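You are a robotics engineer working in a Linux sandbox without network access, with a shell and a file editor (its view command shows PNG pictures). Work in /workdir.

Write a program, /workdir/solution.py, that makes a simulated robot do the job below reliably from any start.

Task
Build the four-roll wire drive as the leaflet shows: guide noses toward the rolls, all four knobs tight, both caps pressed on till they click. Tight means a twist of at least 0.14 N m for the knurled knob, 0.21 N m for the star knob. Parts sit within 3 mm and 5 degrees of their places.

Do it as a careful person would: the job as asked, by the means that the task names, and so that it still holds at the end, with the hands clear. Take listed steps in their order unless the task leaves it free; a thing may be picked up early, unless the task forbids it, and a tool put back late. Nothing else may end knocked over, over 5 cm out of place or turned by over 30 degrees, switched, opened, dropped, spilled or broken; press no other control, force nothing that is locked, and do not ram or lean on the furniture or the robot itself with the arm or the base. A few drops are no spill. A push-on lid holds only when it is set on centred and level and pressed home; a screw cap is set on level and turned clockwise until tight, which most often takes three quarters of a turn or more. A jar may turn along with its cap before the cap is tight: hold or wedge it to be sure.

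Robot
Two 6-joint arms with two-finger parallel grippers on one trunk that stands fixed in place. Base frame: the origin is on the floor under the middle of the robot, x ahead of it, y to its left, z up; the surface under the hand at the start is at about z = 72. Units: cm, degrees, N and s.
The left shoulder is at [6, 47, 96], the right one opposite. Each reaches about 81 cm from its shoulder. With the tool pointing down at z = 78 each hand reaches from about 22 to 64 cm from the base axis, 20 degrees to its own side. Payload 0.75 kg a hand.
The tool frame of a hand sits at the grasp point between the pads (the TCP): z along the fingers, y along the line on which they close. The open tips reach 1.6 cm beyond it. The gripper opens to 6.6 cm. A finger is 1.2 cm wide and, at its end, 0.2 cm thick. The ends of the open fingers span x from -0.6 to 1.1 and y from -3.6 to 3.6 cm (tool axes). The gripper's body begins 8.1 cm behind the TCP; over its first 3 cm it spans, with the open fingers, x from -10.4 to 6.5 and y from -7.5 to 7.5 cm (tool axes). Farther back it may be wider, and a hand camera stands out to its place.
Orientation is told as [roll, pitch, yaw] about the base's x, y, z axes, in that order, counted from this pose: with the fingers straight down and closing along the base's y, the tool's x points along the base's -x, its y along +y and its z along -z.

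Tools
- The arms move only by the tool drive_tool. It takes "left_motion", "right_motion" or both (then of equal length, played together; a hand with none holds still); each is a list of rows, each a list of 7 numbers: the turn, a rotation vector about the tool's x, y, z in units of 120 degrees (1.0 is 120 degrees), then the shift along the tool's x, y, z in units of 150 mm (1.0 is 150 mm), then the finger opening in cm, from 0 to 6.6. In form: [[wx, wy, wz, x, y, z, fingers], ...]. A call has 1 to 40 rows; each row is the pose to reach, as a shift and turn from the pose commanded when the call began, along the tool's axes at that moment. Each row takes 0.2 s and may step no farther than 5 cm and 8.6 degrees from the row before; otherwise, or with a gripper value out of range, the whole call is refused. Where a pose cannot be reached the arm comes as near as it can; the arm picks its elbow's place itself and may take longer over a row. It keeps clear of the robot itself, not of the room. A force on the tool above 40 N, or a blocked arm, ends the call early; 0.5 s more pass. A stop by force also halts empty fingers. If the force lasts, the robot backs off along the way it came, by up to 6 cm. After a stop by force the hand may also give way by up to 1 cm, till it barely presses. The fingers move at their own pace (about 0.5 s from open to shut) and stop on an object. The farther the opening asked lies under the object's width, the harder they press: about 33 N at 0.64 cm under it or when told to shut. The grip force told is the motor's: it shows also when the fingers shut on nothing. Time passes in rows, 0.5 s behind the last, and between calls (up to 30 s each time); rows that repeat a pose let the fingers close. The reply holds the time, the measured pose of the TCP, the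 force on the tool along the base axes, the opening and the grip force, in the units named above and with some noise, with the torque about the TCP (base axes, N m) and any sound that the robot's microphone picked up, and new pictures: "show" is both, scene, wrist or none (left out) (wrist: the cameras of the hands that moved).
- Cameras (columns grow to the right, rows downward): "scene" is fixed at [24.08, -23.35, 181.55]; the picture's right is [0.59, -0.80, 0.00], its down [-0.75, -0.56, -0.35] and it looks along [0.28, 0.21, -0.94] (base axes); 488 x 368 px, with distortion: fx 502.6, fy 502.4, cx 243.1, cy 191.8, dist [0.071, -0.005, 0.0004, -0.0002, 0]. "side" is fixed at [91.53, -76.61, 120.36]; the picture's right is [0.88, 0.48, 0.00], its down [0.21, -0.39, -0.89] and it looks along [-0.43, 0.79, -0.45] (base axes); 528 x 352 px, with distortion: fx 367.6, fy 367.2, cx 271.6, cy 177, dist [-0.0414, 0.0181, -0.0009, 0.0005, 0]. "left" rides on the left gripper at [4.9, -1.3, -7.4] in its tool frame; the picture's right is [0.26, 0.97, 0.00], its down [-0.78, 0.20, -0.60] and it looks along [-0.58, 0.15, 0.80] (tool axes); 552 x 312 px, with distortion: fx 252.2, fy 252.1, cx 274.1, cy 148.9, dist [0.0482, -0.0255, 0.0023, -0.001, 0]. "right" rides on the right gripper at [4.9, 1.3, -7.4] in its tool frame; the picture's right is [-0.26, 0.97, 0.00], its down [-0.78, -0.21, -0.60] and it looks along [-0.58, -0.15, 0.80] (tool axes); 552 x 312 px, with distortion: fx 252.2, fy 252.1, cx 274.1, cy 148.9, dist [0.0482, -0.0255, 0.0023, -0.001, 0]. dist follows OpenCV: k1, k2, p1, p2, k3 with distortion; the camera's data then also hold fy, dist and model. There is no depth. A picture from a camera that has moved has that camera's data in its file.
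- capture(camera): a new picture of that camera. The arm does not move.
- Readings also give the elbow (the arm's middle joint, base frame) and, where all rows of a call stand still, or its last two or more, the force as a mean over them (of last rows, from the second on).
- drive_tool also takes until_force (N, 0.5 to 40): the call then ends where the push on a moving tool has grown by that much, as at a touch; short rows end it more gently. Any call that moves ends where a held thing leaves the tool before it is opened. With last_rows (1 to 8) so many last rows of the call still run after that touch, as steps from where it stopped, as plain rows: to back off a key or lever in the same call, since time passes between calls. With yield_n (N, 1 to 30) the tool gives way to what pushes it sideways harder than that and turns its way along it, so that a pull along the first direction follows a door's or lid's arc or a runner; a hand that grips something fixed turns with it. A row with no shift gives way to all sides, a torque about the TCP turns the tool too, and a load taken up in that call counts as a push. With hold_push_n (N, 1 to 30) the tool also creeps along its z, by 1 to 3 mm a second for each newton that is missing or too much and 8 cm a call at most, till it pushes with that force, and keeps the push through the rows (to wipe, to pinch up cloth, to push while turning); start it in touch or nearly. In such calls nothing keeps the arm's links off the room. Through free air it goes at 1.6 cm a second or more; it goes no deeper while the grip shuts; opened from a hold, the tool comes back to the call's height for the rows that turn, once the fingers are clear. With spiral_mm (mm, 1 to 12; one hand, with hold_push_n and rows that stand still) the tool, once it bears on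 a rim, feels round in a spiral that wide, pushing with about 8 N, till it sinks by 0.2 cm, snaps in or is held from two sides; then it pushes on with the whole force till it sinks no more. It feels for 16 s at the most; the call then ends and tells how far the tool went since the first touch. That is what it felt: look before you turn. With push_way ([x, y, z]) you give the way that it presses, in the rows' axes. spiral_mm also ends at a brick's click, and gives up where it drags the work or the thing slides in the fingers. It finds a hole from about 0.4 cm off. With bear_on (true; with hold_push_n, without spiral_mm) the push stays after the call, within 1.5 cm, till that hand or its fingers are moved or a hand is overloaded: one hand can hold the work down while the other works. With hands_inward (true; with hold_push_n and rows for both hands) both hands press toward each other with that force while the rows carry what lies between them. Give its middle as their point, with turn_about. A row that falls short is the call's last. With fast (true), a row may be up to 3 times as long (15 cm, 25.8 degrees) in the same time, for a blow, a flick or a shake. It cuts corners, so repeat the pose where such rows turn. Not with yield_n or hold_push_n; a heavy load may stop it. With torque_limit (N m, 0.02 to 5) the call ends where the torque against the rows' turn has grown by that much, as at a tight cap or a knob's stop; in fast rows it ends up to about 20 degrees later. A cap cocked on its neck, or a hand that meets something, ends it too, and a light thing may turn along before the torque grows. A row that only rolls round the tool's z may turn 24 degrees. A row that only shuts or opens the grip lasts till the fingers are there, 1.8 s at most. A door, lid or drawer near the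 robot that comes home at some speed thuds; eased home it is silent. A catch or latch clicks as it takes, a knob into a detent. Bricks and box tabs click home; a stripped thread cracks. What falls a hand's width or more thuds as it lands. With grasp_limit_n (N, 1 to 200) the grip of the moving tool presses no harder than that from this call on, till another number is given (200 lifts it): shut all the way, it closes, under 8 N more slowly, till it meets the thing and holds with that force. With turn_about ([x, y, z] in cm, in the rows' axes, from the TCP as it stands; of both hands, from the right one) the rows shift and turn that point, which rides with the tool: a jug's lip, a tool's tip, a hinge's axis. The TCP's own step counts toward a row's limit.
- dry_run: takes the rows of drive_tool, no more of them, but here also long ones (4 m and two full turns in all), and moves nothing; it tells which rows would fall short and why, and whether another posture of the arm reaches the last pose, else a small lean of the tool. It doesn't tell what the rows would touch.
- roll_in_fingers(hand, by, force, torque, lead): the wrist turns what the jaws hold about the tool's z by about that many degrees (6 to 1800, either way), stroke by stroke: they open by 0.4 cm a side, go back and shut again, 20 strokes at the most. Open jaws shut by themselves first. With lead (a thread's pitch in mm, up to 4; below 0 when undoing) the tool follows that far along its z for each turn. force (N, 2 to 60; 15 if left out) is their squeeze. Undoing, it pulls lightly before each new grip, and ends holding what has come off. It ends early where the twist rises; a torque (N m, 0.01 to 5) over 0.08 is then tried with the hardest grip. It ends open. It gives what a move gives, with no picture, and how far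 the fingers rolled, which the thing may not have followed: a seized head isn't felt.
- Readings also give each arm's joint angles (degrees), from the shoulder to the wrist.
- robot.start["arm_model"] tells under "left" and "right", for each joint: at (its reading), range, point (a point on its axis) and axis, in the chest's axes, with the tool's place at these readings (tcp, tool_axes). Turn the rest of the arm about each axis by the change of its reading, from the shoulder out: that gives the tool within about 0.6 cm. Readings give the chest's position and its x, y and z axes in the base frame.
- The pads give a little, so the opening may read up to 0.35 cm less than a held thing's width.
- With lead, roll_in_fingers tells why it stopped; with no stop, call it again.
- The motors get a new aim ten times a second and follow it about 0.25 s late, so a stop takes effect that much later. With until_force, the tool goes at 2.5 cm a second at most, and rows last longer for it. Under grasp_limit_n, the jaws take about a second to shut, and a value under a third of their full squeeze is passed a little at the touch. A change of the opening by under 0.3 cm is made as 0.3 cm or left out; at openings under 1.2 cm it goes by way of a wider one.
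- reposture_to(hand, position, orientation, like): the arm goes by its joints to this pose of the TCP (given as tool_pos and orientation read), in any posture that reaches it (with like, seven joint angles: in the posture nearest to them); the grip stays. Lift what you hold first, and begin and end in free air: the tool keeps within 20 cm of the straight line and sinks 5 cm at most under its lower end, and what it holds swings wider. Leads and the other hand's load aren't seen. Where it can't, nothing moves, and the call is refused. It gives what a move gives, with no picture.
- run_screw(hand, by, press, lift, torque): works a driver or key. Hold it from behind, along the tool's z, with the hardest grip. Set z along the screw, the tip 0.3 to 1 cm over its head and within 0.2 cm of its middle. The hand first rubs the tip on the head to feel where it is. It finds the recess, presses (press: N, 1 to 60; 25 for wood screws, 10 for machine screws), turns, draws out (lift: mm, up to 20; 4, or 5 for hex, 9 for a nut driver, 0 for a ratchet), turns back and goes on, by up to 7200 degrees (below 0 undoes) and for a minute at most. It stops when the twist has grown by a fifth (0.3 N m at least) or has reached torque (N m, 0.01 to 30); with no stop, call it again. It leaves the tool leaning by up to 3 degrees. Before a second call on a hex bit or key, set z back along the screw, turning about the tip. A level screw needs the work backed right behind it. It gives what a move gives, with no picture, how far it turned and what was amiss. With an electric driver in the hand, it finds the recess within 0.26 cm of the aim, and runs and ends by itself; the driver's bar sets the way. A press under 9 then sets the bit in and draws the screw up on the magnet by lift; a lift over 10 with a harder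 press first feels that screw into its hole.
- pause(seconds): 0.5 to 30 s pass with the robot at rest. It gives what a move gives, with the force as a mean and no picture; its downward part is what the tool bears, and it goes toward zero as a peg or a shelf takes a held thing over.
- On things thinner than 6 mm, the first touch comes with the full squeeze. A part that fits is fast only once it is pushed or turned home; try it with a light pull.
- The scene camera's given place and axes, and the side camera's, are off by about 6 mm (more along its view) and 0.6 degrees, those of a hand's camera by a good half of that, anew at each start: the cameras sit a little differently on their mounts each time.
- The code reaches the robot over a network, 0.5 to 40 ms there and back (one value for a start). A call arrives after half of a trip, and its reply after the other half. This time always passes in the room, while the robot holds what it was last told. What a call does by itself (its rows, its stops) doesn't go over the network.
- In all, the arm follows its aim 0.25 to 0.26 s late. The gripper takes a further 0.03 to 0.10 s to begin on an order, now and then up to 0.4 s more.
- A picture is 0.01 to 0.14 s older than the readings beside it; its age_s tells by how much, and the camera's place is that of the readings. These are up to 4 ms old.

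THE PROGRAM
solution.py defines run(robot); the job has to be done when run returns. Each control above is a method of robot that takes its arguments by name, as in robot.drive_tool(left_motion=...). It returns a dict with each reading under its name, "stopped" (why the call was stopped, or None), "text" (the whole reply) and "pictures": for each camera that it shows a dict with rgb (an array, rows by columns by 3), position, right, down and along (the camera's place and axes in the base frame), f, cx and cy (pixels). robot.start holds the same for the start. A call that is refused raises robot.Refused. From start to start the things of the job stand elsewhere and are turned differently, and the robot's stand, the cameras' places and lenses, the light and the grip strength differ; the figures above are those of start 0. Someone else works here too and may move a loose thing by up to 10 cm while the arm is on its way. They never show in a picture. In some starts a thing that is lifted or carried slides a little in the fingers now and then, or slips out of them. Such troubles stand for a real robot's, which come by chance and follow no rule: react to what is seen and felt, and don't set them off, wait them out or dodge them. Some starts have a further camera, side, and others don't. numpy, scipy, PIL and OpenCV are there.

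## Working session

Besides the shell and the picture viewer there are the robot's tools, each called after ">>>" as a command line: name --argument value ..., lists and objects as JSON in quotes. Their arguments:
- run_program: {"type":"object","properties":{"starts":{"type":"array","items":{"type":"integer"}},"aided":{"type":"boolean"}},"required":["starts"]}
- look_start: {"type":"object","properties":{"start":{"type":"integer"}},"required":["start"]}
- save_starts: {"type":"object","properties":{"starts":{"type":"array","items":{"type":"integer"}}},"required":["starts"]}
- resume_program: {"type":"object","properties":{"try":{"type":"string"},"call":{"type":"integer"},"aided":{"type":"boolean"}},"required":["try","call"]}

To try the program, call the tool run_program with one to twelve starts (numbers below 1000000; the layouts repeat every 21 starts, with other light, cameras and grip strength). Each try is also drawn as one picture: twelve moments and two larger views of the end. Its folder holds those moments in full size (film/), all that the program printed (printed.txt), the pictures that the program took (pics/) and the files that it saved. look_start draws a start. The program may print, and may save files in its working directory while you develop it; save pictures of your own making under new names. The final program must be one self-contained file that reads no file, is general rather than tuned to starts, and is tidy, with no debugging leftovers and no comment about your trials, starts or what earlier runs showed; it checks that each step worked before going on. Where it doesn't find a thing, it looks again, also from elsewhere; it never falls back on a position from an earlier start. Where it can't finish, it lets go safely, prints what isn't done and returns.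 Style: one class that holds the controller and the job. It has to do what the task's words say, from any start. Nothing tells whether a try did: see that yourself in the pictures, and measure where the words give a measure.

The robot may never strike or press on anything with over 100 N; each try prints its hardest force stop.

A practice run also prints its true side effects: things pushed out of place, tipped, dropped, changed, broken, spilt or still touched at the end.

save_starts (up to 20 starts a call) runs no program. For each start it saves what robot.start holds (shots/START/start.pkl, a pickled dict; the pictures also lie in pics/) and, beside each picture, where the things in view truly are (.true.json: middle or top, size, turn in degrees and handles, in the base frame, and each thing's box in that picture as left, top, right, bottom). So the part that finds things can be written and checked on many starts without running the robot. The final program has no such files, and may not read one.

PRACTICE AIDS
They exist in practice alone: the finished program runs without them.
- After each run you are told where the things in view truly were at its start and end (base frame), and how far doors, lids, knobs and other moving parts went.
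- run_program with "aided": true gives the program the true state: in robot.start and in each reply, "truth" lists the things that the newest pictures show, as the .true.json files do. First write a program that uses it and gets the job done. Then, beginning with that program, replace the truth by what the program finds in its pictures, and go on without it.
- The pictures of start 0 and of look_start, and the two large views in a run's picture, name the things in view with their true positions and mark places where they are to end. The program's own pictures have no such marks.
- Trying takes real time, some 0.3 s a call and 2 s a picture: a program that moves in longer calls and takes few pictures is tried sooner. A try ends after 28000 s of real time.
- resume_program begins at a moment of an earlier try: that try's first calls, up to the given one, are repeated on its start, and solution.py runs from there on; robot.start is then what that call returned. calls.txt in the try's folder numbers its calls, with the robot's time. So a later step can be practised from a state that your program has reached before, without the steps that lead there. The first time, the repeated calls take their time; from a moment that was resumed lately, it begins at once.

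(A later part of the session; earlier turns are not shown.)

>>> run_program --starts '[121,122,123,124,125,126,127,128,129,130,131,132]' --aided false

```text
start 121: the program ran to its end; ended at 3022 s after 1000 calls; force stops 0; side effects: none; picture: runs/042_start121/film.png
truly, at the start (base frame, cm): motor pinion middle [38.9, 7.0, 72.5], turned -121.0 degrees; inlet wire guide middle [40.1, 23.2, 73.3], turned -124.0 degrees; middle wire guide middle [53.0, 23.6, 73.3], turned -90.0 degrees; outlet wire guide middle [63.8, 26.2, 73.3], turned -122.0 degrees; drive gear middle [53.7, 15.8, 72.5], turned -97.0 degrees; drive roll middle [47.4, 9.2, 72.6], turned -72.0 degrees; pressure arm middle [47.4, -18.8, 73.5], turned -99.0 degrees; pressure roll middle [48.4, -28.0, 72.6], turned -117.0 degrees; drive gear middle [62.2, 14.9, 72.5], turned -87.0 degrees; drive roll middle [47.4, 16.1, 72.6], turned -101.0 degrees; pressure arm middle [60.8, -19.7, 73.5], turned -96.0 degrees; pressure roll middle [56.3, -29.1, 72.6], turned -103.0 degrees; knurled knob middle [65.9, 21.2, 72.7], turned -74.0 degrees; star knob middle [62.3, -28.3, 73.0], turned -103.0 degrees; axle cap middle [42.0, -36.2, 72.7], turned -60.0 degrees; knurled knob middle [48.4, 35.0, 72.7], turned -108.0 degrees
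truly, at the end (base frame, cm): motor pinion middle [50.2, -4.5, 78.0], turned -149.0 degrees; inlet wire guide middle [54.0, 2.9, 78.8], turned -90.0 degrees; middle wire guide middle [54.0, -4.5, 78.8], turned 90.0 degrees; outlet wire guide middle [54.0, -11.8, 78.8], turned -90.0 degrees; drive gear middle [52.0, -8.1, 78.0], turned -97.0 degrees; drive roll middle [52.0, -8.1, 79.1], turned -120.0 degrees; pressure arm middle [59.5, -0.9, 79.0], turned -90.0 degrees; pressure roll middle [56.0, -0.8, 79.1], turned -14.0 degrees; drive gear middle [52.0, -0.9, 78.0], turned -131.0 degrees; drive roll middle [52.0, -0.9, 79.1], turned 138.0 degrees; pressure arm middle [59.5, -8.1, 79.0], turned -89.0 degrees; pressure roll middle [56.0, -8.1, 79.1], turned -28.0 degrees; knurled knob middle [52.0, -8.1, 80.5], turned -134.0 degrees; star knob middle [62.8, -0.9, 79.5], turned -48.0 degrees; axle cap middle [56.0, -8.1, 80.5], turned 56.0 degrees; knurled knob middle [52.0, -0.9, 80.5], turned 131.0 degrees
pressure arm: it did not go onto its place
pressure arm: it did not go onto its place
The wire drive is built.

start 122: the program ran to its end; ended at 2883 s after 980 calls; force stops 0; side effects: none; picture: runs/042_start122/film.png
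truly, at the start (base frame, cm): motor pinion middle [44.1, 13.0, 72.5], turned -87.0 degrees; inlet wire guide middle [46.4, 18.8, 73.3], turned -88.0 degrees; middle wire guide middle [45.1, 27.4, 73.3], turned -98.0 degrees; outlet wire guide middle [61.3, 28.4, 73.3], turned -66.0 degrees; drive gear middle [43.2, 1.1, 72.5], turned -111.0 degrees; drive roll middle [41.7, 19.5, 72.6], turned -86.0 degrees; pressure arm middle [49.1, -19.8, 73.5], turned -120.0 degrees; pressure roll middle [38.9, -22.3, 72.6], turned -115.0 degrees; drive gear middle [57.0, 12.1, 72.5], turned -88.0 degrees; drive roll middle [55.3, 19.0, 72.6], turned -93.0 degrees; pressure arm middle [60.1, -18.4, 73.5], turned -87.0 degrees; pressure roll middle [56.0, -27.8, 72.6], turned -119.0 degrees; knurled knob middle [63.1, 18.8, 72.7], turned -123.0 degrees; star knob middle [64.4, -24.2, 73.0], turned -91.0 degrees; axle cap middle [47.0, -28.9, 72.7], turned -86.0 degrees; knurled knob middle [51.7, 35.1, 72.7], turned -60.0 degrees
truly, at the end (base frame, cm): motor pinion middle [50.2, -4.5, 78.0], turned -150.0 degrees; inlet wire guide middle [54.0, 2.9, 78.8], turned -90.0 degrees; middle wire guide middle [54.0, -4.5, 78.8], turned 90.0 degrees; outlet wire guide middle [54.0, -11.8, 78.8], turned -90.0 degrees; drive gear middle [52.0, -0.9, 78.0], turned 150.0 degrees; drive roll middle [51.9, -8.1, 79.1], turned -129.0 degrees; pressure arm middle [59.5, -8.1, 79.0], turned -89.0 degrees; pressure roll middle [56.0, -0.8, 79.1], turned 118.0 degrees; drive gear middle [51.9, -8.1, 78.0], turned -99.0 degrees; drive roll middle [52.0, -0.9, 79.1], turned -143.0 degrees; pressure arm middle [59.5, -0.9, 79.0], turned -91.0 degrees; pressure roll middle [56.0, -8.2,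 79.1], turned 112.0 degrees; knurled knob middle [52.0, -0.9, 80.5], turned -144.0 degrees; star knob middle [62.8, -8.1, 79.5], turned -129.0 degrees; axle cap middle [56.0, -8.2, 80.5], turned -154.0 degrees; knurled knob middle [52.0, -8.1, 80.5], turned 166.0 degrees
drive gear: it is not seen between the fingers
drive gear: it is not where it was seen
The wire drive is built.

start 123: the program ran to its end; ended at 2912 s after 1072 calls; force stops 0; side effects: none; picture: runs/042_start123/film.png
truly, at the start (base frame, cm): motor pinion middle [34.8, 2.4, 72.5], turned -94.0 degrees; inlet wire guide middle [37.6, 19.4, 73.3], turned -85.0 degrees; middle wire guide middle [51.4, 22.5, 73.3], turned -78.0 degrees; outlet wire guide middle [55.8, 22.3, 73.3], turned -124.0 degrees; drive gear middle [53.3, 14.9, 72.5], turned -82.0 degrees; drive roll middle [40.7, 11.4, 72.6], turned -108.0 degrees; pressure arm middle [36.7, -13.5, 73.5], turned -110.0 degrees; pressure roll middle [48.5, -28.7, 72.6], turned -92.0 degrees; drive gear middle [60.7, 13.4, 72.5], turned -89.0 degrees; drive roll middle [47.1, 9.2, 72.6], turned -96.0 degrees; pressure arm middle [62.1, -20.4, 73.5], turned -91.0 degrees; pressure roll middle [55.4, -29.0, 72.6], turned -82.0 degrees; knurled knob middle [61.6, 25.3, 72.7], turned -87.0 degrees; star knob middle [71.1, -19.3, 73.0], turned -117.0 degrees; axle cap middle [44.7, -35.2, 72.7], turned -119.0 degrees; knurled knob middle [57.3, 32.2, 72.7], turned -73.0 degrees
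truly, at the end (base frame, cm): motor pinion middle [50.2, -4.5, 78.0], turned -150.0 degrees; inlet wire guide middle [54.0, 2.8, 78.8], turned -90.0 degrees; middle wire guide middle [54.0, -4.5, 78.8], turned 90.0 degrees; outlet wire guide middle [54.0, -11.8, 78.8], turned -90.0 degrees; drive gear middle [52.0, -8.1, 78.0], turned -81.0 degrees; drive roll middle [52.0, -0.9, 79.1], turned -19.0 degrees; pressure arm middle [59.5, -8.1, 79.0], turned -90.0 degrees; pressure roll middle [56.0, -8.1, 79.1], turned -14.0 degrees; drive gear middle [52.0, -0.9, 78.0], turned -161.0 degrees; drive roll middle [52.0, -8.1, 79.1], turned -131.0 degrees; pressure arm middle [59.5, -0.9, 79.0], turned -88.0 degrees; pressure roll middle [56.0, -1.0, 79.1], turned 11.0 degrees; knurled knob middle [52.0, -0.9, 80.5], turned -111.0 degrees; star knob middle [62.8, -8.1, 79.5], turned -160.0 degrees; axle cap middle [56.0, -8.1, 80.5], turned 151.0 degrees; knurled knob middle [52.0, -8.1, 80.5], turned 167.0 degrees
The wire drive is built.

start 124: the program ran to its end; ended at 3087 s after 1038 calls; force stops 0; side effects: none; picture: runs/042_start124/film.png
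truly, at the start (base frame, cm): motor pinion middle [42.2, 9.0, 72.5], turned -81.0 degrees; inlet wire guide middle [44.1, 19.9, 73.3], turned -107.0 degrees; middle wire guide middle [59.1, 32.2, 73.3], turned -112.0 degrees; outlet wire guide middle [68.5, 17.8, 73.3], turned -73.0 degrees; drive gear middle [50.9, 14.1, 72.5], turned -104.0 degrees; drive roll middle [35.3, 7.9, 72.6], turned -125.0 degrees; pressure arm middle [44.6, -19.0, 73.5], turned -81.0 degrees; pressure roll middle [40.1, -26.0, 72.6], turned -64.0 degrees; drive gear middle [62.1, 12.3, 72.5], turned -85.0 degrees; drive roll middle [56.7, 21.7, 72.6], turned -88.0 degrees; pressure arm middle [59.2, -20.4, 73.5], turned -82.0 degrees; pressure roll middle [48.8, -27.6, 72.6], turned -99.0 degrees; knurled knob middle [63.9, 18.2, 72.7], turned -72.0 degrees; star knob middle [54.9, -26.6, 73.0], turned -90.0 degrees; axle cap middle [47.3, -36.7, 72.7], turned -108.0 degrees; knurled knob middle [62.3, 25.3, 72.7], turned -97.0 degrees
truly, at the end (base frame, cm): motor pinion middle [50.2, -4.5, 78.0], turned -147.0 degrees; inlet wire guide middle [54.0, 2.9, 78.8], turned -90.0 degrees; middle wire guide middle [54.0, -4.5, 78.8], turned 90.0 degrees; outlet wire guide middle [54.0, -11.9, 78.8], turned -90.0 degrees; drive gear middle [52.0, -8.1, 78.0], turned -101.0 degrees; drive roll middle [52.0, -0.9, 79.1], turned -99.0 degrees; pressure arm middle [59.5, -0.9, 79.0], turned -91.0 degrees; pressure roll middle [56.0, -8.1, 79.1], turned 2.0 degrees; drive gear middle [52.0, -0.9, 78.0], turned -129.0 degrees; drive roll middle [52.0, -8.1, 79.1], turned -88.0 degrees; pressure arm middle [59.5, -8.1, 79.0], turned -90.0 degrees; pressure roll middle [56.0, -0.8, 79.1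], turned 0.0 degrees; knurled knob middle [52.0, -8.1, 80.5], turned -135.0 degrees; star knob middle [62.8, -0.9, 79.5], turned 174.0 degrees; axle cap middle [56.0, -0.8, 80.5], turned 29.0 degrees; knurled knob middle [52.0, -0.9, 80.5], turned -113.0 degrees
pressure arm: it did not go onto its place
The wire drive is built.

start 125: the program ran to its end; ended at 3428 s after 1075 calls; force stops 0; side effects: none; picture: runs/042_start125/film.png
truly, at the start (base frame, cm): motor pinion middle [34.1, 4.6, 72.5], turned -86.0 degrees; inlet wire guide middle [43.8, 25.4, 73.3], turned -78.0 degrees; middle wire guide middle [51.3, 28.3, 73.3], turned -53.0 degrees; outlet wire guide middle [54.5, 19.3, 73.3], turned -57.0 degrees; drive gear middle [43.8, 9.2, 72.5], turned -93.0 degrees; drive roll middle [36.1, 10.6, 72.6], turned -82.0 degrees; pressure arm middle [49.4, -18.9, 73.5], turned -94.0 degrees; pressure roll middle [36.7, -24.0, 72.6], turned -65.0 degrees; drive gear middle [55.5, 11.1, 72.5], turned -126.0 degrees; drive roll middle [47.5, 18.4, 72.6], turned -56.0 degrees; pressure arm middle [69.3, -19.8, 73.5], turned -84.0 degrees; pressure roll middle [53.3, -28.6, 72.6], turned -63.0 degrees; knurled knob middle [59.3, 21.6, 72.7], turned -71.0 degrees; star knob middle [68.7, -29.8, 73.0], turned -64.0 degrees; axle cap middle [59.0, -28.2, 72.7], turned -125.0 degrees; knurled knob middle [55.4, 32.7, 72.7], turned -103.0 degrees
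truly, at the end (base frame, cm): motor pinion middle [50.3, -4.5, 78.0], turned -151.0 degrees; inlet wire guide middle [54.0, 2.9, 78.8], turned -90.0 degrees; middle wire guide middle [54.0, -4.5, 78.8], turned -90.0 degrees; outlet wire guide middle [54.0, -11.9, 78.8], turned -90.0 degrees; drive gear middle [52.0, -8.1, 78.0], turned -35.0 degrees; drive roll middle [51.9, -0.9, 79.1], turned -40.0 degrees; pressure arm middle [59.5, -0.9, 79.0], turned -91.0 degrees; pressure roll middle [56.0, -8.0, 79.1], turned 155.0 degrees; drive gear middle [51.9, -0.9, 78.0], turned -151.0 degrees; drive roll middle [52.0, -8.1, 79.1], turned -51.0 degrees; pressure arm middle [59.5, -8.1, 79.0], turned -91.0 degrees; pressure roll middle [56.0, -0.8, 79.1], turned -165.0 degrees; knurled knob middle [52.0, -0.9, 80.5], turned -69.0 degrees; star knob middle [62.8, -0.9, 79.5], turned -106.0 degrees; axle cap middle [56.0, -8.0, 80.5], turned -99.0 degrees; knurled knob middle [52.0, -8.1, 80.5], turned 128.0 degrees
motor pinion: it is not seen between the fingers
motor pinion: it is not where it was seen
The wire drive is built.

start 126: the program ran to its end; ended at 3041 s after 1055 calls; force stops 0; side effects: none; picture: runs/042_start126/film.png
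truly, at the start (base frame, cm): motor pinion middle [39.8, 3.7, 72.5], turned -59.0 degrees; inlet wire guide middle [39.7, 26.4, 73.3], turned -64.0 degrees; middle wire guide middle [49.6, 26.6, 73.3], turned -71.0 degrees; outlet wire guide middle [58.3, 22.8, 73.3], turned -75.0 degrees; drive gear middle [54.9, 12.2, 72.5], turned -112.0 degrees; drive roll middle [45.6, 18.9, 72.6], turned -103.0 degrees; pressure arm middle [37.0, -8.6, 73.5], turned -90.0 degrees; pressure roll middle [37.9, -18.0, 72.6], turned -85.0 degrees; drive gear middle [63.5, 14.6, 72.5], turned -85.0 degrees; drive roll middle [69.0, 21.9, 72.6], turned -77.0 degrees; pressure arm middle [50.6, -20.1, 73.5], turned -81.0 degrees; pressure roll middle [56.1, -28.7, 72.6], turned -97.0 degrees; knurled knob middle [52.4, 22.1, 72.7], turned -87.0 degrees; star knob middle [62.7, -22.3, 73.0], turned -113.0 degrees; axle cap middle [51.3, -34.3, 72.7], turned -69.0 degrees; knurled knob middle [48.2, 38.4, 72.7], turned -73.0 degrees
truly, at the end (base frame, cm): motor pinion middle [50.2, -4.5, 78.0], turned -90.0 degrees; inlet wire guide middle [54.0, 2.9, 78.8], turned -90.0 degrees; middle wire guide middle [54.0, -4.5, 78.8], turned 90.0 degrees; outlet wire guide middle [54.0, -11.8, 78.8], turned -90.0 degrees; drive gear middle [52.0, -8.1, 78.0], turned -81.0 degrees; drive roll middle [52.0, -0.9, 79.1], turned -23.0 degrees; pressure arm middle [59.5, -8.1, 79.0], turned -89.0 degrees; pressure roll middle [56.0, -8.1, 79.1], turned -32.0 degrees; drive gear middle [52.0, -0.9, 78.0], turned -130.0 degrees; drive roll middle [52.0, -8.1, 79.1], turned 166.0 degrees; pressure arm middle [59.5, -0.9, 79.0], turned -90.0 degrees; pressure roll middle [56.0, -0.9, 79.1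], turned 2.0 degrees; knurled knob middle [52.0, -0.9, 80.5], turned -6.0 degrees; star knob middle [62.8, -8.1, 79.5], turned -107.0 degrees; axle cap middle [56.0, -8.1, 80.5], turned -30.0 degrees; knurled knob middle [52.0, -8.1, 80.5], turned -11.0 degrees
pressure arm: it did not go onto its place
The wire drive is built.

start 127: the program ran to its end; ended at 3071 s after 996 calls; force stops 0; side effects: none; picture: runs/042_start127/film.png
truly, at the start (base frame, cm): motor pinion middle [41.4, 8.5, 72.5], turned -122.0 degrees; inlet wire guide middle [47.3, 25.6, 73.3], turned -117.0 degrees; middle wire guide middle [60.6, 30.2, 73.3], turned -117.0 degrees; outlet wire guide middle [66.7, 23.1, 73.3], turned -84.0 degrees; drive gear middle [49.9, 10.0, 72.5], turned -122.0 degrees; drive roll middle [43.2, 18.1, 72.6], turned -63.0 degrees; pressure arm middle [47.0, -19.7, 73.5], turned -68.0 degrees; pressure roll middle [35.5, -19.2, 72.6], turned -80.0 degrees; drive gear middle [62.7, 13.2, 72.5], turned -70.0 degrees; drive roll middle [54.3, 19.3, 72.6], turned -70.0 degrees; pressure arm middle [64.7, -21.9, 73.5], turned -74.0 degrees; pressure roll middle [44.2, -29.6, 72.6], turned -91.0 degrees; knurled knob middle [62.6, 21.3, 72.7], turned -111.0 degrees; star knob middle [55.2, -23.8, 73.0], turned -91.0 degrees; axle cap middle [58.3, -38.9, 72.7], turned -80.0 degrees; knurled knob middle [46.9, 32.0, 72.7], turned -106.0 degrees
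truly, at the end (base frame, cm): motor pinion middle [50.2, -4.5, 78.0], turned -149.0 degrees; inlet wire guide middle [54.0, 2.8, 78.8], turned -90.0 degrees; middle wire guide middle [54.0, -4.5, 78.8], turned 90.0 degrees; outlet wire guide middle [54.0, -11.9, 78.8], turned -90.0 degrees; drive gear middle [52.0, -0.9, 78.0], turned -87.0 degrees; drive roll middle [52.0, -0.9, 79.1], turned 19.0 degrees; pressure arm middle [59.5, -8.1, 79.0], turned -90.0 degrees; pressure roll middle [56.0, -8.1, 79.1], turned 139.0 degrees; drive gear middle [52.0, -8.1, 78.0], turned -109.0 degrees; drive roll middle [52.0, -8.1, 79.1], turned -94.0 degrees; pressure arm middle [59.5, -0.9, 79.0], turned -90.0 degrees; pressure roll middle [56.0, -0.9, 79.1], turned 159.0 degrees; knurled knob middle [52.0, -0.9, 80.5], turned -132.0 degrees; star knob middle [62.8, -0.9, 79.5], turned -166.0 degrees; axle cap middle [56.0, -0.9, 80.5], turned -149.0 degrees; knurled knob middle [52.0, -8.1, 80.5], turned -29.0 degrees
pressure arm: it slipped out of the fingers
pressure arm: it slipped out of the fingers
pressure roll: it slipped out of the fingers
The wire drive is built.

start 128: the program ran to its end; ended at 2793 s after 893 calls; force stops 0; side effects: none; picture: runs/042_start128/film.png
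truly, at the start (base frame, cm): motor pinion middle [35.9, 5.4, 72.5], turned -99.0 degrees; inlet wire guide middle [55.6, 19.1, 73.3], turned -59.0 degrees; middle wire guide middle [48.8, 26.0, 73.3], turned -110.0 degrees; outlet wire guide middle [51.5, 20.0, 73.3], turned -82.0 degrees; drive gear middle [55.2, 12.5, 72.5], turned -99.0 degrees; drive roll middle [35.7, 12.0, 72.6], turned -112.0 degrees; pressure arm middle [46.0, -19.8, 73.5], turned -60.0 degrees; pressure roll middle [39.9, -27.8, 72.6], turned -93.0 degrees; drive gear middle [64.1, 14.8, 72.5], turned -73.0 degrees; drive roll middle [43.8, 9.5, 72.6], turned -61.0 degrees; pressure arm middle [62.2, -22.2, 73.5], turned -81.0 degrees; pressure roll middle [46.4, -29.8, 72.6], turned -67.0 degrees; knurled knob middle [61.7, 24.5, 72.7], turned -58.0 degrees; star knob middle [60.9, -27.6, 73.0], turned -89.0 degrees; axle cap middle [40.7, -36.4, 72.7], turned -105.0 degrees; knurled knob middle [68.5, 24.7, 72.7], turned -74.0 degrees
truly, at the end (base frame, cm): motor pinion middle [50.2, -4.5, 78.0], turned -150.0 degrees; inlet wire guide middle [54.0, 2.9, 78.8], turned -90.0 degrees; middle wire guide middle [54.0, -4.4, 78.8], turned -90.0 degrees; outlet wire guide middle [54.0, -11.8, 78.8], turned -90.0 degrees; drive gear middle [52.0, -0.9, 78.0], turned -125.0 degrees; drive roll middle [51.9, -0.9, 79.1], turned -89.0 degrees; pressure arm middle [59.5, -8.1, 79.0], turned -91.0 degrees; pressure roll middle [56.0, -8.1, 79.1], turned -28.0 degrees; drive gear middle [52.0, -8.1, 78.0], turned -150.0 degrees; drive roll middle [51.9, -8.1, 79.1], turned 25.0 degrees; pressure arm middle [59.5, -0.8, 79.0], turned -92.0 degrees; pressure roll middle [56.1, -0.7, 79.1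], turned 33.0 degrees; knurled knob middle [52.0, -0.9, 80.5], turned -79.0 degrees; star knob middle [62.8, -0.9, 79.5], turned -149.0 degrees; axle cap middle [56.0, -8.0, 80.5], turned 167.0 degrees; knurled knob middle [52.0, -8.1, 80.5], turned -89.0 degrees
The wire drive is built.

start 129: the program ran to its end; ended at 2875 s after 989 calls; force stops 0; side effects: none; picture: runs/042_start129/film.png
truly, at the start (base frame, cm): motor pinion middle [33.6, 13.1, 72.5], turned -66.0 degrees; inlet wire guide middle [49.9, 37.9, 73.3], turned -117.0 degrees; middle wire guide middle [42.7, 24.8, 73.3], turned -73.0 degrees; outlet wire guide middle [72.9, 36.4, 73.3], turned -86.0 degrees; drive gear middle [51.5, 19.4, 72.5], turned -76.0 degrees; drive roll middle [37.4, 23.6, 72.6], turned -124.0 degrees; pressure arm middle [49.4, -10.5, 73.5], turned -99.0 degrees; pressure roll middle [38.6, -8.6, 72.6], turned -89.0 degrees; drive gear middle [59.7, 20.1, 72.5], turned -68.0 degrees; drive roll middle [51.6, 29.0, 72.6], turned -82.0 degrees; pressure arm middle [60.6, -11.2, 73.5], turned -81.0 degrees; pressure roll middle [55.2, -19.1, 72.6], turned -105.0 degrees; knurled knob middle [65.1, 33.2, 72.7], turned -121.0 degrees; star knob middle [64.2, -18.9, 73.0], turned -79.0 degrees; axle cap middle [62.8, -24.4, 72.7], turned -103.0 degrees; knurled knob middle [46.4, 45.1, 72.7], turned -95.0 degrees
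truly, at the end (base frame, cm): motor pinion middle [50.2, 5.5, 78.0], turned -30.0 degrees; inlet wire guide middle [54.0, 12.9, 78.8], turned -89.0 degrees; middle wire guide middle [54.0, 5.5, 78.8], turned -90.0 degrees; outlet wire guide middle [54.0, -1.9, 78.8], turned -90.0 degrees; drive gear middle [52.0, 9.1, 78.0], turned -97.0 degrees; drive roll middle [52.0, 1.9, 79.1], turned -60.0 degrees; pressure arm middle [59.5, 9.1, 79.0], turned -89.0 degrees; pressure roll middle [56.1, 9.1, 79.1], turned -11.0 degrees; drive gear middle [52.0, 1.9, 78.0], turned -111.0 degrees; drive roll middle [51.9, 9.1, 79.1], turned -71.0 degrees; pressure arm middle [59.5, 1.9, 79.0], turned -91.0 degrees; pressure roll middle [56.1, 2.0, 79.1], turned -48.0 degrees; knurled knob middle [52.0, 1.9, 80.5], turned -149.0 degrees; star knob middle [62.8, 9.1, 79.5], turned 62.0 degrees; axle cap middle [56.0, 1.9, 80.5], turned -123.0 degrees; knurled knob middle [52.0, 9.1, 80.5], turned -160.0 degrees
motor pinion: it slipped out of the fingers
pressure roll: it slipped out of the fingers
The wire drive is built.

start 130: the program ran to its end; ended at 2820 s after 948 calls; force stops 0; side effects: none; picture: runs/042_start130/film.png
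truly, at the start (base frame, cm): motor pinion middle [38.4, 8.1, 72.5], turned -73.0 degrees; inlet wire guide middle [59.8, 20.9, 73.3], turned -107.0 degrees; middle wire guide middle [48.8, 26.2, 73.3], turned -74.0 degrees; outlet wire guide middle [48.8, 19.8, 73.3], turned -119.0 degrees; drive gear middle [50.4, 13.7, 72.5], turned -109.0 degrees; drive roll middle [42.6, 15.5, 72.6], turned -58.0 degrees; pressure arm middle [43.6, -17.1, 73.5], turned -93.0 degrees; pressure roll middle [44.4, -28.5, 72.6], turned -97.0 degrees; drive gear middle [63.8, 14.1, 72.5], turned -90.0 degrees; drive roll middle [42.8, 21.9, 72.6], turned -90.0 degrees; pressure arm middle [55.0, -22.6, 73.5], turned -84.0 degrees; pressure roll middle [52.1, -30.0, 72.6], turned -101.0 degrees; knurled knob middle [66.3, 20.6, 72.7], turned -80.0 degrees; star knob middle [65.5, -24.8, 73.0], turned -88.0 degrees; axle cap middle [48.0, -38.7, 72.7], turned -99.0 degrees; knurled knob middle [62.1, 28.2, 72.7], turned -98.0 degrees
truly, at the end (base frame, cm): motor pinion middle [50.2, -4.5, 78.0], turned -154.0 degrees; inlet wire guide middle [54.0, 2.8, 78.8], turned -90.0 degrees; middle wire guide middle [54.0, -4.5, 78.8], turned -90.0 degrees; outlet wire guide middle [54.0, -11.8, 78.8], turned -90.0 degrees; drive gear middle [52.0, -8.1, 78.0], turned -102.0 degrees; drive roll middle [52.0, -8.1, 79.1], turned -25.0 degrees; pressure arm middle [59.5, -8.1, 79.0], turned -89.0 degrees; pressure roll middle [56.0, -8.2, 79.1], turned -25.0 degrees; drive gear middle [52.0, -0.9, 78.0], turned -165.0 degrees; drive roll middle [51.9, -0.9, 79.1], turned 132.0 degrees; pressure arm middle [59.5, -0.9, 79.0], turned -89.0 degrees; pressure roll middle [56.0, -1.0,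 79.1], turned 8.0 degrees; knurled knob middle [52.0, -8.1, 80.5], turned -80.0 degrees; star knob middle [62.8, -8.1, 79.5], turned -77.0 degrees; axle cap middle [56.0, -0.9, 80.5], turned 34.0 degrees; knurled knob middle [52.0, -0.9, 80.5], turned -117.0 degrees
outlet guide: it slipped out of the fingers
The wire drive is built.

start 131: the program ran to its end; ended at 2841 s after 970 calls; force stops 0; side effects: none; picture: runs/042_start131/film.png
truly, at the start (base frame, cm): motor pinion middle [39.7, 0.8, 72.5], turned -80.0 degrees; inlet wire guide middle [53.4, 18.0, 73.3], turned -125.0 degrees; middle wire guide middle [52.3, 25.0, 73.3], turned -96.0 degrees; outlet wire guide middle [64.0, 27.6, 73.3], turned -108.0 degrees; drive gear middle [49.3, 11.6, 72.5], turned -76.0 degrees; drive roll middle [41.3, 10.2, 72.6], turned -79.0 degrees; pressure arm middle [46.0, -18.9, 73.5], turned -65.0 degrees; pressure roll middle [44.8, -31.9, 72.6], turned -73.0 degrees; drive gear middle [63.7, 11.9, 72.5], turned -109.0 degrees; drive roll middle [45.2, 20.2, 72.6], turned -84.0 degrees; pressure arm middle [57.6, -20.9, 73.5], turned -79.0 degrees; pressure roll middle [53.0, -27.2, 72.6], turned -104.0 degrees; knurled knob middle [59.6, 19.1, 72.7], turned -123.0 degrees; star knob middle [66.5, -25.2, 73.0], turned -92.0 degrees; axle cap middle [51.6, -39.8, 72.7], turned -92.0 degrees; knurled knob middle [69.1, 32.2, 72.7], turned -76.0 degrees
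truly, at the end (base frame, cm): motor pinion middle [50.2, -4.5, 78.0], turned -150.0 degrees; inlet wire guide middle [54.0, 2.9, 78.8], turned -90.0 degrees; middle wire guide middle [54.0, -4.4, 78.8], turned -90.0 degrees; outlet wire guide middle [54.0, -11.8, 78.8], turned -90.0 degrees; drive gear middle [52.0, -8.1, 78.0], turned -76.0 degrees; drive roll middle [52.0, -0.9, 79.1], turned 29.0 degrees; pressure arm middle [59.5, -8.1, 79.0], turned -91.0 degrees; pressure roll middle [56.0, -8.0, 79.1], turned 172.0 degrees; drive gear middle [51.9, -0.9, 78.0], turned -139.0 degrees; drive roll middle [51.9, -8.1, 79.1], turned -72.0 degrees; pressure arm middle [59.5, -0.9, 79.0], turned -91.0 degrees; pressure roll middle [56.0, -0.8, 79.1], turned 3.0 degrees; knurled knob middle [52.0, -0.9, 80.5], turned -141.0 degrees; star knob middle [62.8, -8.1, 79.5], turned -124.0 degrees; axle cap middle [56.0, -0.8, 80.5], turned -166.0 degrees; knurled knob middle [52.0, -8.1, 80.5], turned -81.0 degrees
The wire drive is built.

start 132: the program ran to its end; ended at 3205 s after 1122 calls; force stops 0; side effects: none; picture: runs/042_start132/film.png
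truly, at the start (base frame, cm): motor pinion middle [40.6, 14.3, 72.5], turned -81.0 degrees; inlet wire guide middle [61.1, 31.4, 73.3], turned -97.0 degrees; middle wire guide middle [48.7, 30.3, 73.3], turned -87.0 degrees; outlet wire guide middle [68.1, 30.9, 73.3], turned -78.0 degrees; drive gear middle [55.5, 15.7, 72.5], turned -89.0 degrees; drive roll middle [48.2, 16.1, 72.6], turned -108.0 degrees; pressure arm middle [37.2, -9.7, 73.5], turned -59.0 degrees; pressure roll middle [39.2, -18.9, 72.6], turned -102.0 degrees; drive gear middle [52.9, 9.1, 72.5], turned -105.0 degrees; drive roll middle [56.6, 22.4, 72.6], turned -73.0 degrees; pressure arm middle [53.4, -24.3, 73.5], turned -106.0 degrees; pressure roll middle [43.5, -26.7, 72.6], turned -119.0 degrees; knurled knob middle [62.1, 24.7, 72.7], turned -99.0 degrees; star knob middle [65.5, -29.6, 73.0], turned -72.0 degrees; axle cap middle [40.1, -34.5, 72.7], turned -119.0 degrees; knurled knob middle [57.0, 37.0, 72.7], turned -58.0 degrees
truly, at the end (base frame, cm): motor pinion middle [50.2, -4.5, 78.0], turned 30.0 degrees; inlet wire guide middle [54.0, 2.9, 78.8], turned -89.0 degrees; middle wire guide middle [54.0, -4.5, 78.8], turned -90.0 degrees; outlet wire guide middle [54.0, -11.9, 78.8], turned -90.0 degrees; drive gear middle [52.0, -0.9, 78.0], turned -85.0 degrees; drive roll middle [52.0, -0.9, 79.1], turned -41.0 degrees; pressure arm middle [59.5, -8.1, 79.0], turned -89.0 degrees; pressure roll middle [56.0, -8.1, 79.1], turned 121.0 degrees; drive gear middle [52.0, -8.1, 78.0], turned -84.0 degrees; drive roll middle [52.0, -8.1, 79.1], turned -109.0 degrees; pressure arm middle [59.5, -0.9, 79.0], turned -89.0 degrees; pressure roll middle [56.0, -0.9, 79.1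], turned 130.0 degrees; knurled knob middle [52.0, -0.9, 80.5], turned 80.0 degrees; star knob middle [62.8, -0.9, 79.5], turned -119.0 degrees; axle cap middle [56.0, -8.1, 80.5], turned 169.0 degrees; knurled knob middle [52.0, -8.1, 80.5], turned -25.0 degrees
knurled knob: it did not go onto its place
pressure arm: it did not go onto its place
The wire drive is built.
```

View /workdir/runs/042_start127/film.png

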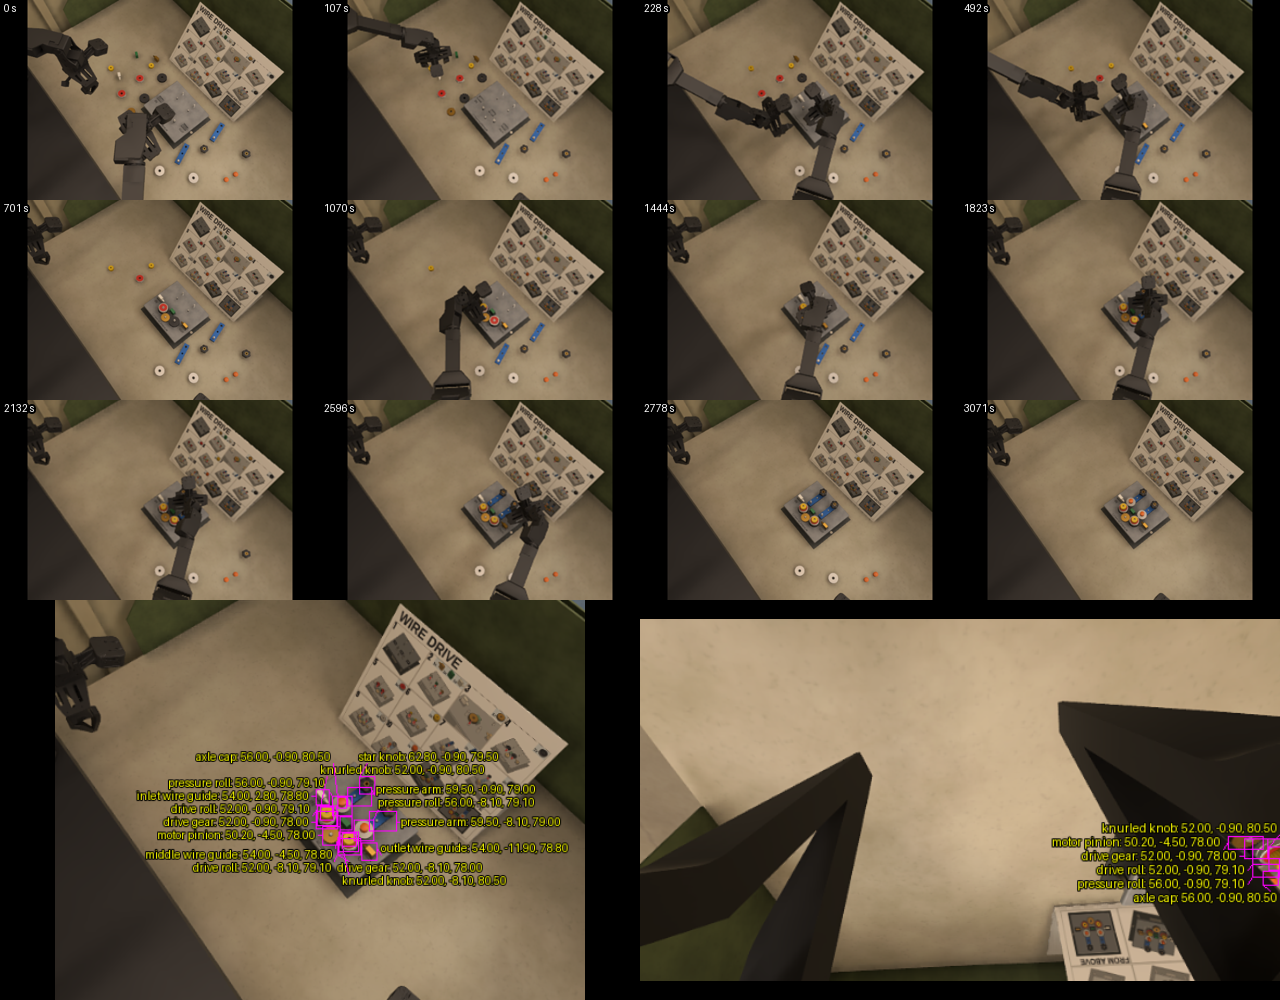

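```bash
cd /workdir && ls runs/042_start127 runs/042_start127/film; ls runs/042_start127/pics | tail -12; tail -5 runs/042_start127/calls.txt | cut -c1-300; python -c "
from PIL import Image;import glob
for f in sorted(glob.glob('runs/042_start127/film/*')): print(f,Image.open(f).size)"
```

```text
runs/042_start127:
calls.txt
film
film.png
pics
printed.txt
solution.py

runs/042_start127/film:
00_0s.png
01_107s.png
02_228s.png
03_492s.png
04_701s.png
05_1070s.png
06_1444s.png
07_1823s.png
08_2132s.png
09_2596s.png
10_2778s.png
11_3071s.png
980_right.json
980_right.png
982_scene.json
982_scene.png
983_right.json
983_right.png
984_right.json
984_right.png
990_left.json
990_left.png
991_right.json
991_right.png
992 3059.5 s drive_tool
993 3064.7 s drive_tool
994 3065.7 s drive_tool
995 3066.4 s drive_tool
996 3071.1 s drive_tool
runs/042_start127/film/00_0s.png (640, 400)
runs/042_start127/film/01_107s.png (640, 400)
runs/042_start127/film/02_228s.png (640, 400)
runs/042_start127/film/03_492s.png (640, 400)
runs/042_start127/film/04_701s.png (640, 400)
runs/042_start127/film/05_1070s.png (640, 400)
runs/042_start127/film/06_1444s.png (640, 400)
runs/042_start127/film/07_1823s.png (640, 400)
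runs/042_start127/film/08_2132s.png (640, 400)
runs/042_start127/film/09_2596s.png (640, 400)
runs/042_start127/film/10_2778s.png (640, 400)
runs/042_start127/film/11_3071s.png (640, 400)
```

```bash
cd /workdir && cat > t118.py <<'E'
import sys,glob,cv2,numpy as np
ims=[]
for d in sorted(glob.glob(f'runs/{sys.argv[1]}_start*')):
    im=cv2.imread(sorted(glob.glob(d+'/film/*'))[-1]);h=cv2.cvtColor(im,cv2.COLOR_BGR2HSV)
    m=(h[...,0]>95)&(h[...,0]<125)&(h[...,1]>110)&(h[...,2]>60);m[:130]=0;y,x=np.nonzero(m);cx,cy=int(np.median(x))-12,int(np.median(y))+8
    c=cv2.resize(im[cy-50:cy+50,cx-55:cx+55],None,fx=3.4,fy=3.4,interpolation=cv2.INTER_CUBIC);c=np.uint8(np.clip(c*1.5,0,255))
    cv2.putText(c,d[-3:],(5,22),0,.7,(0,255,255),2);ims.append(c)
while len(ims)%4: ims.append(ims[0]*0)
cv2.imwrite('tmp/a.png',np.vstack([np.hstack(ims[i:i+4]) for i in range(0,len(ims),4)]))
E
python t118.py 042
```

```text
(no output)
```

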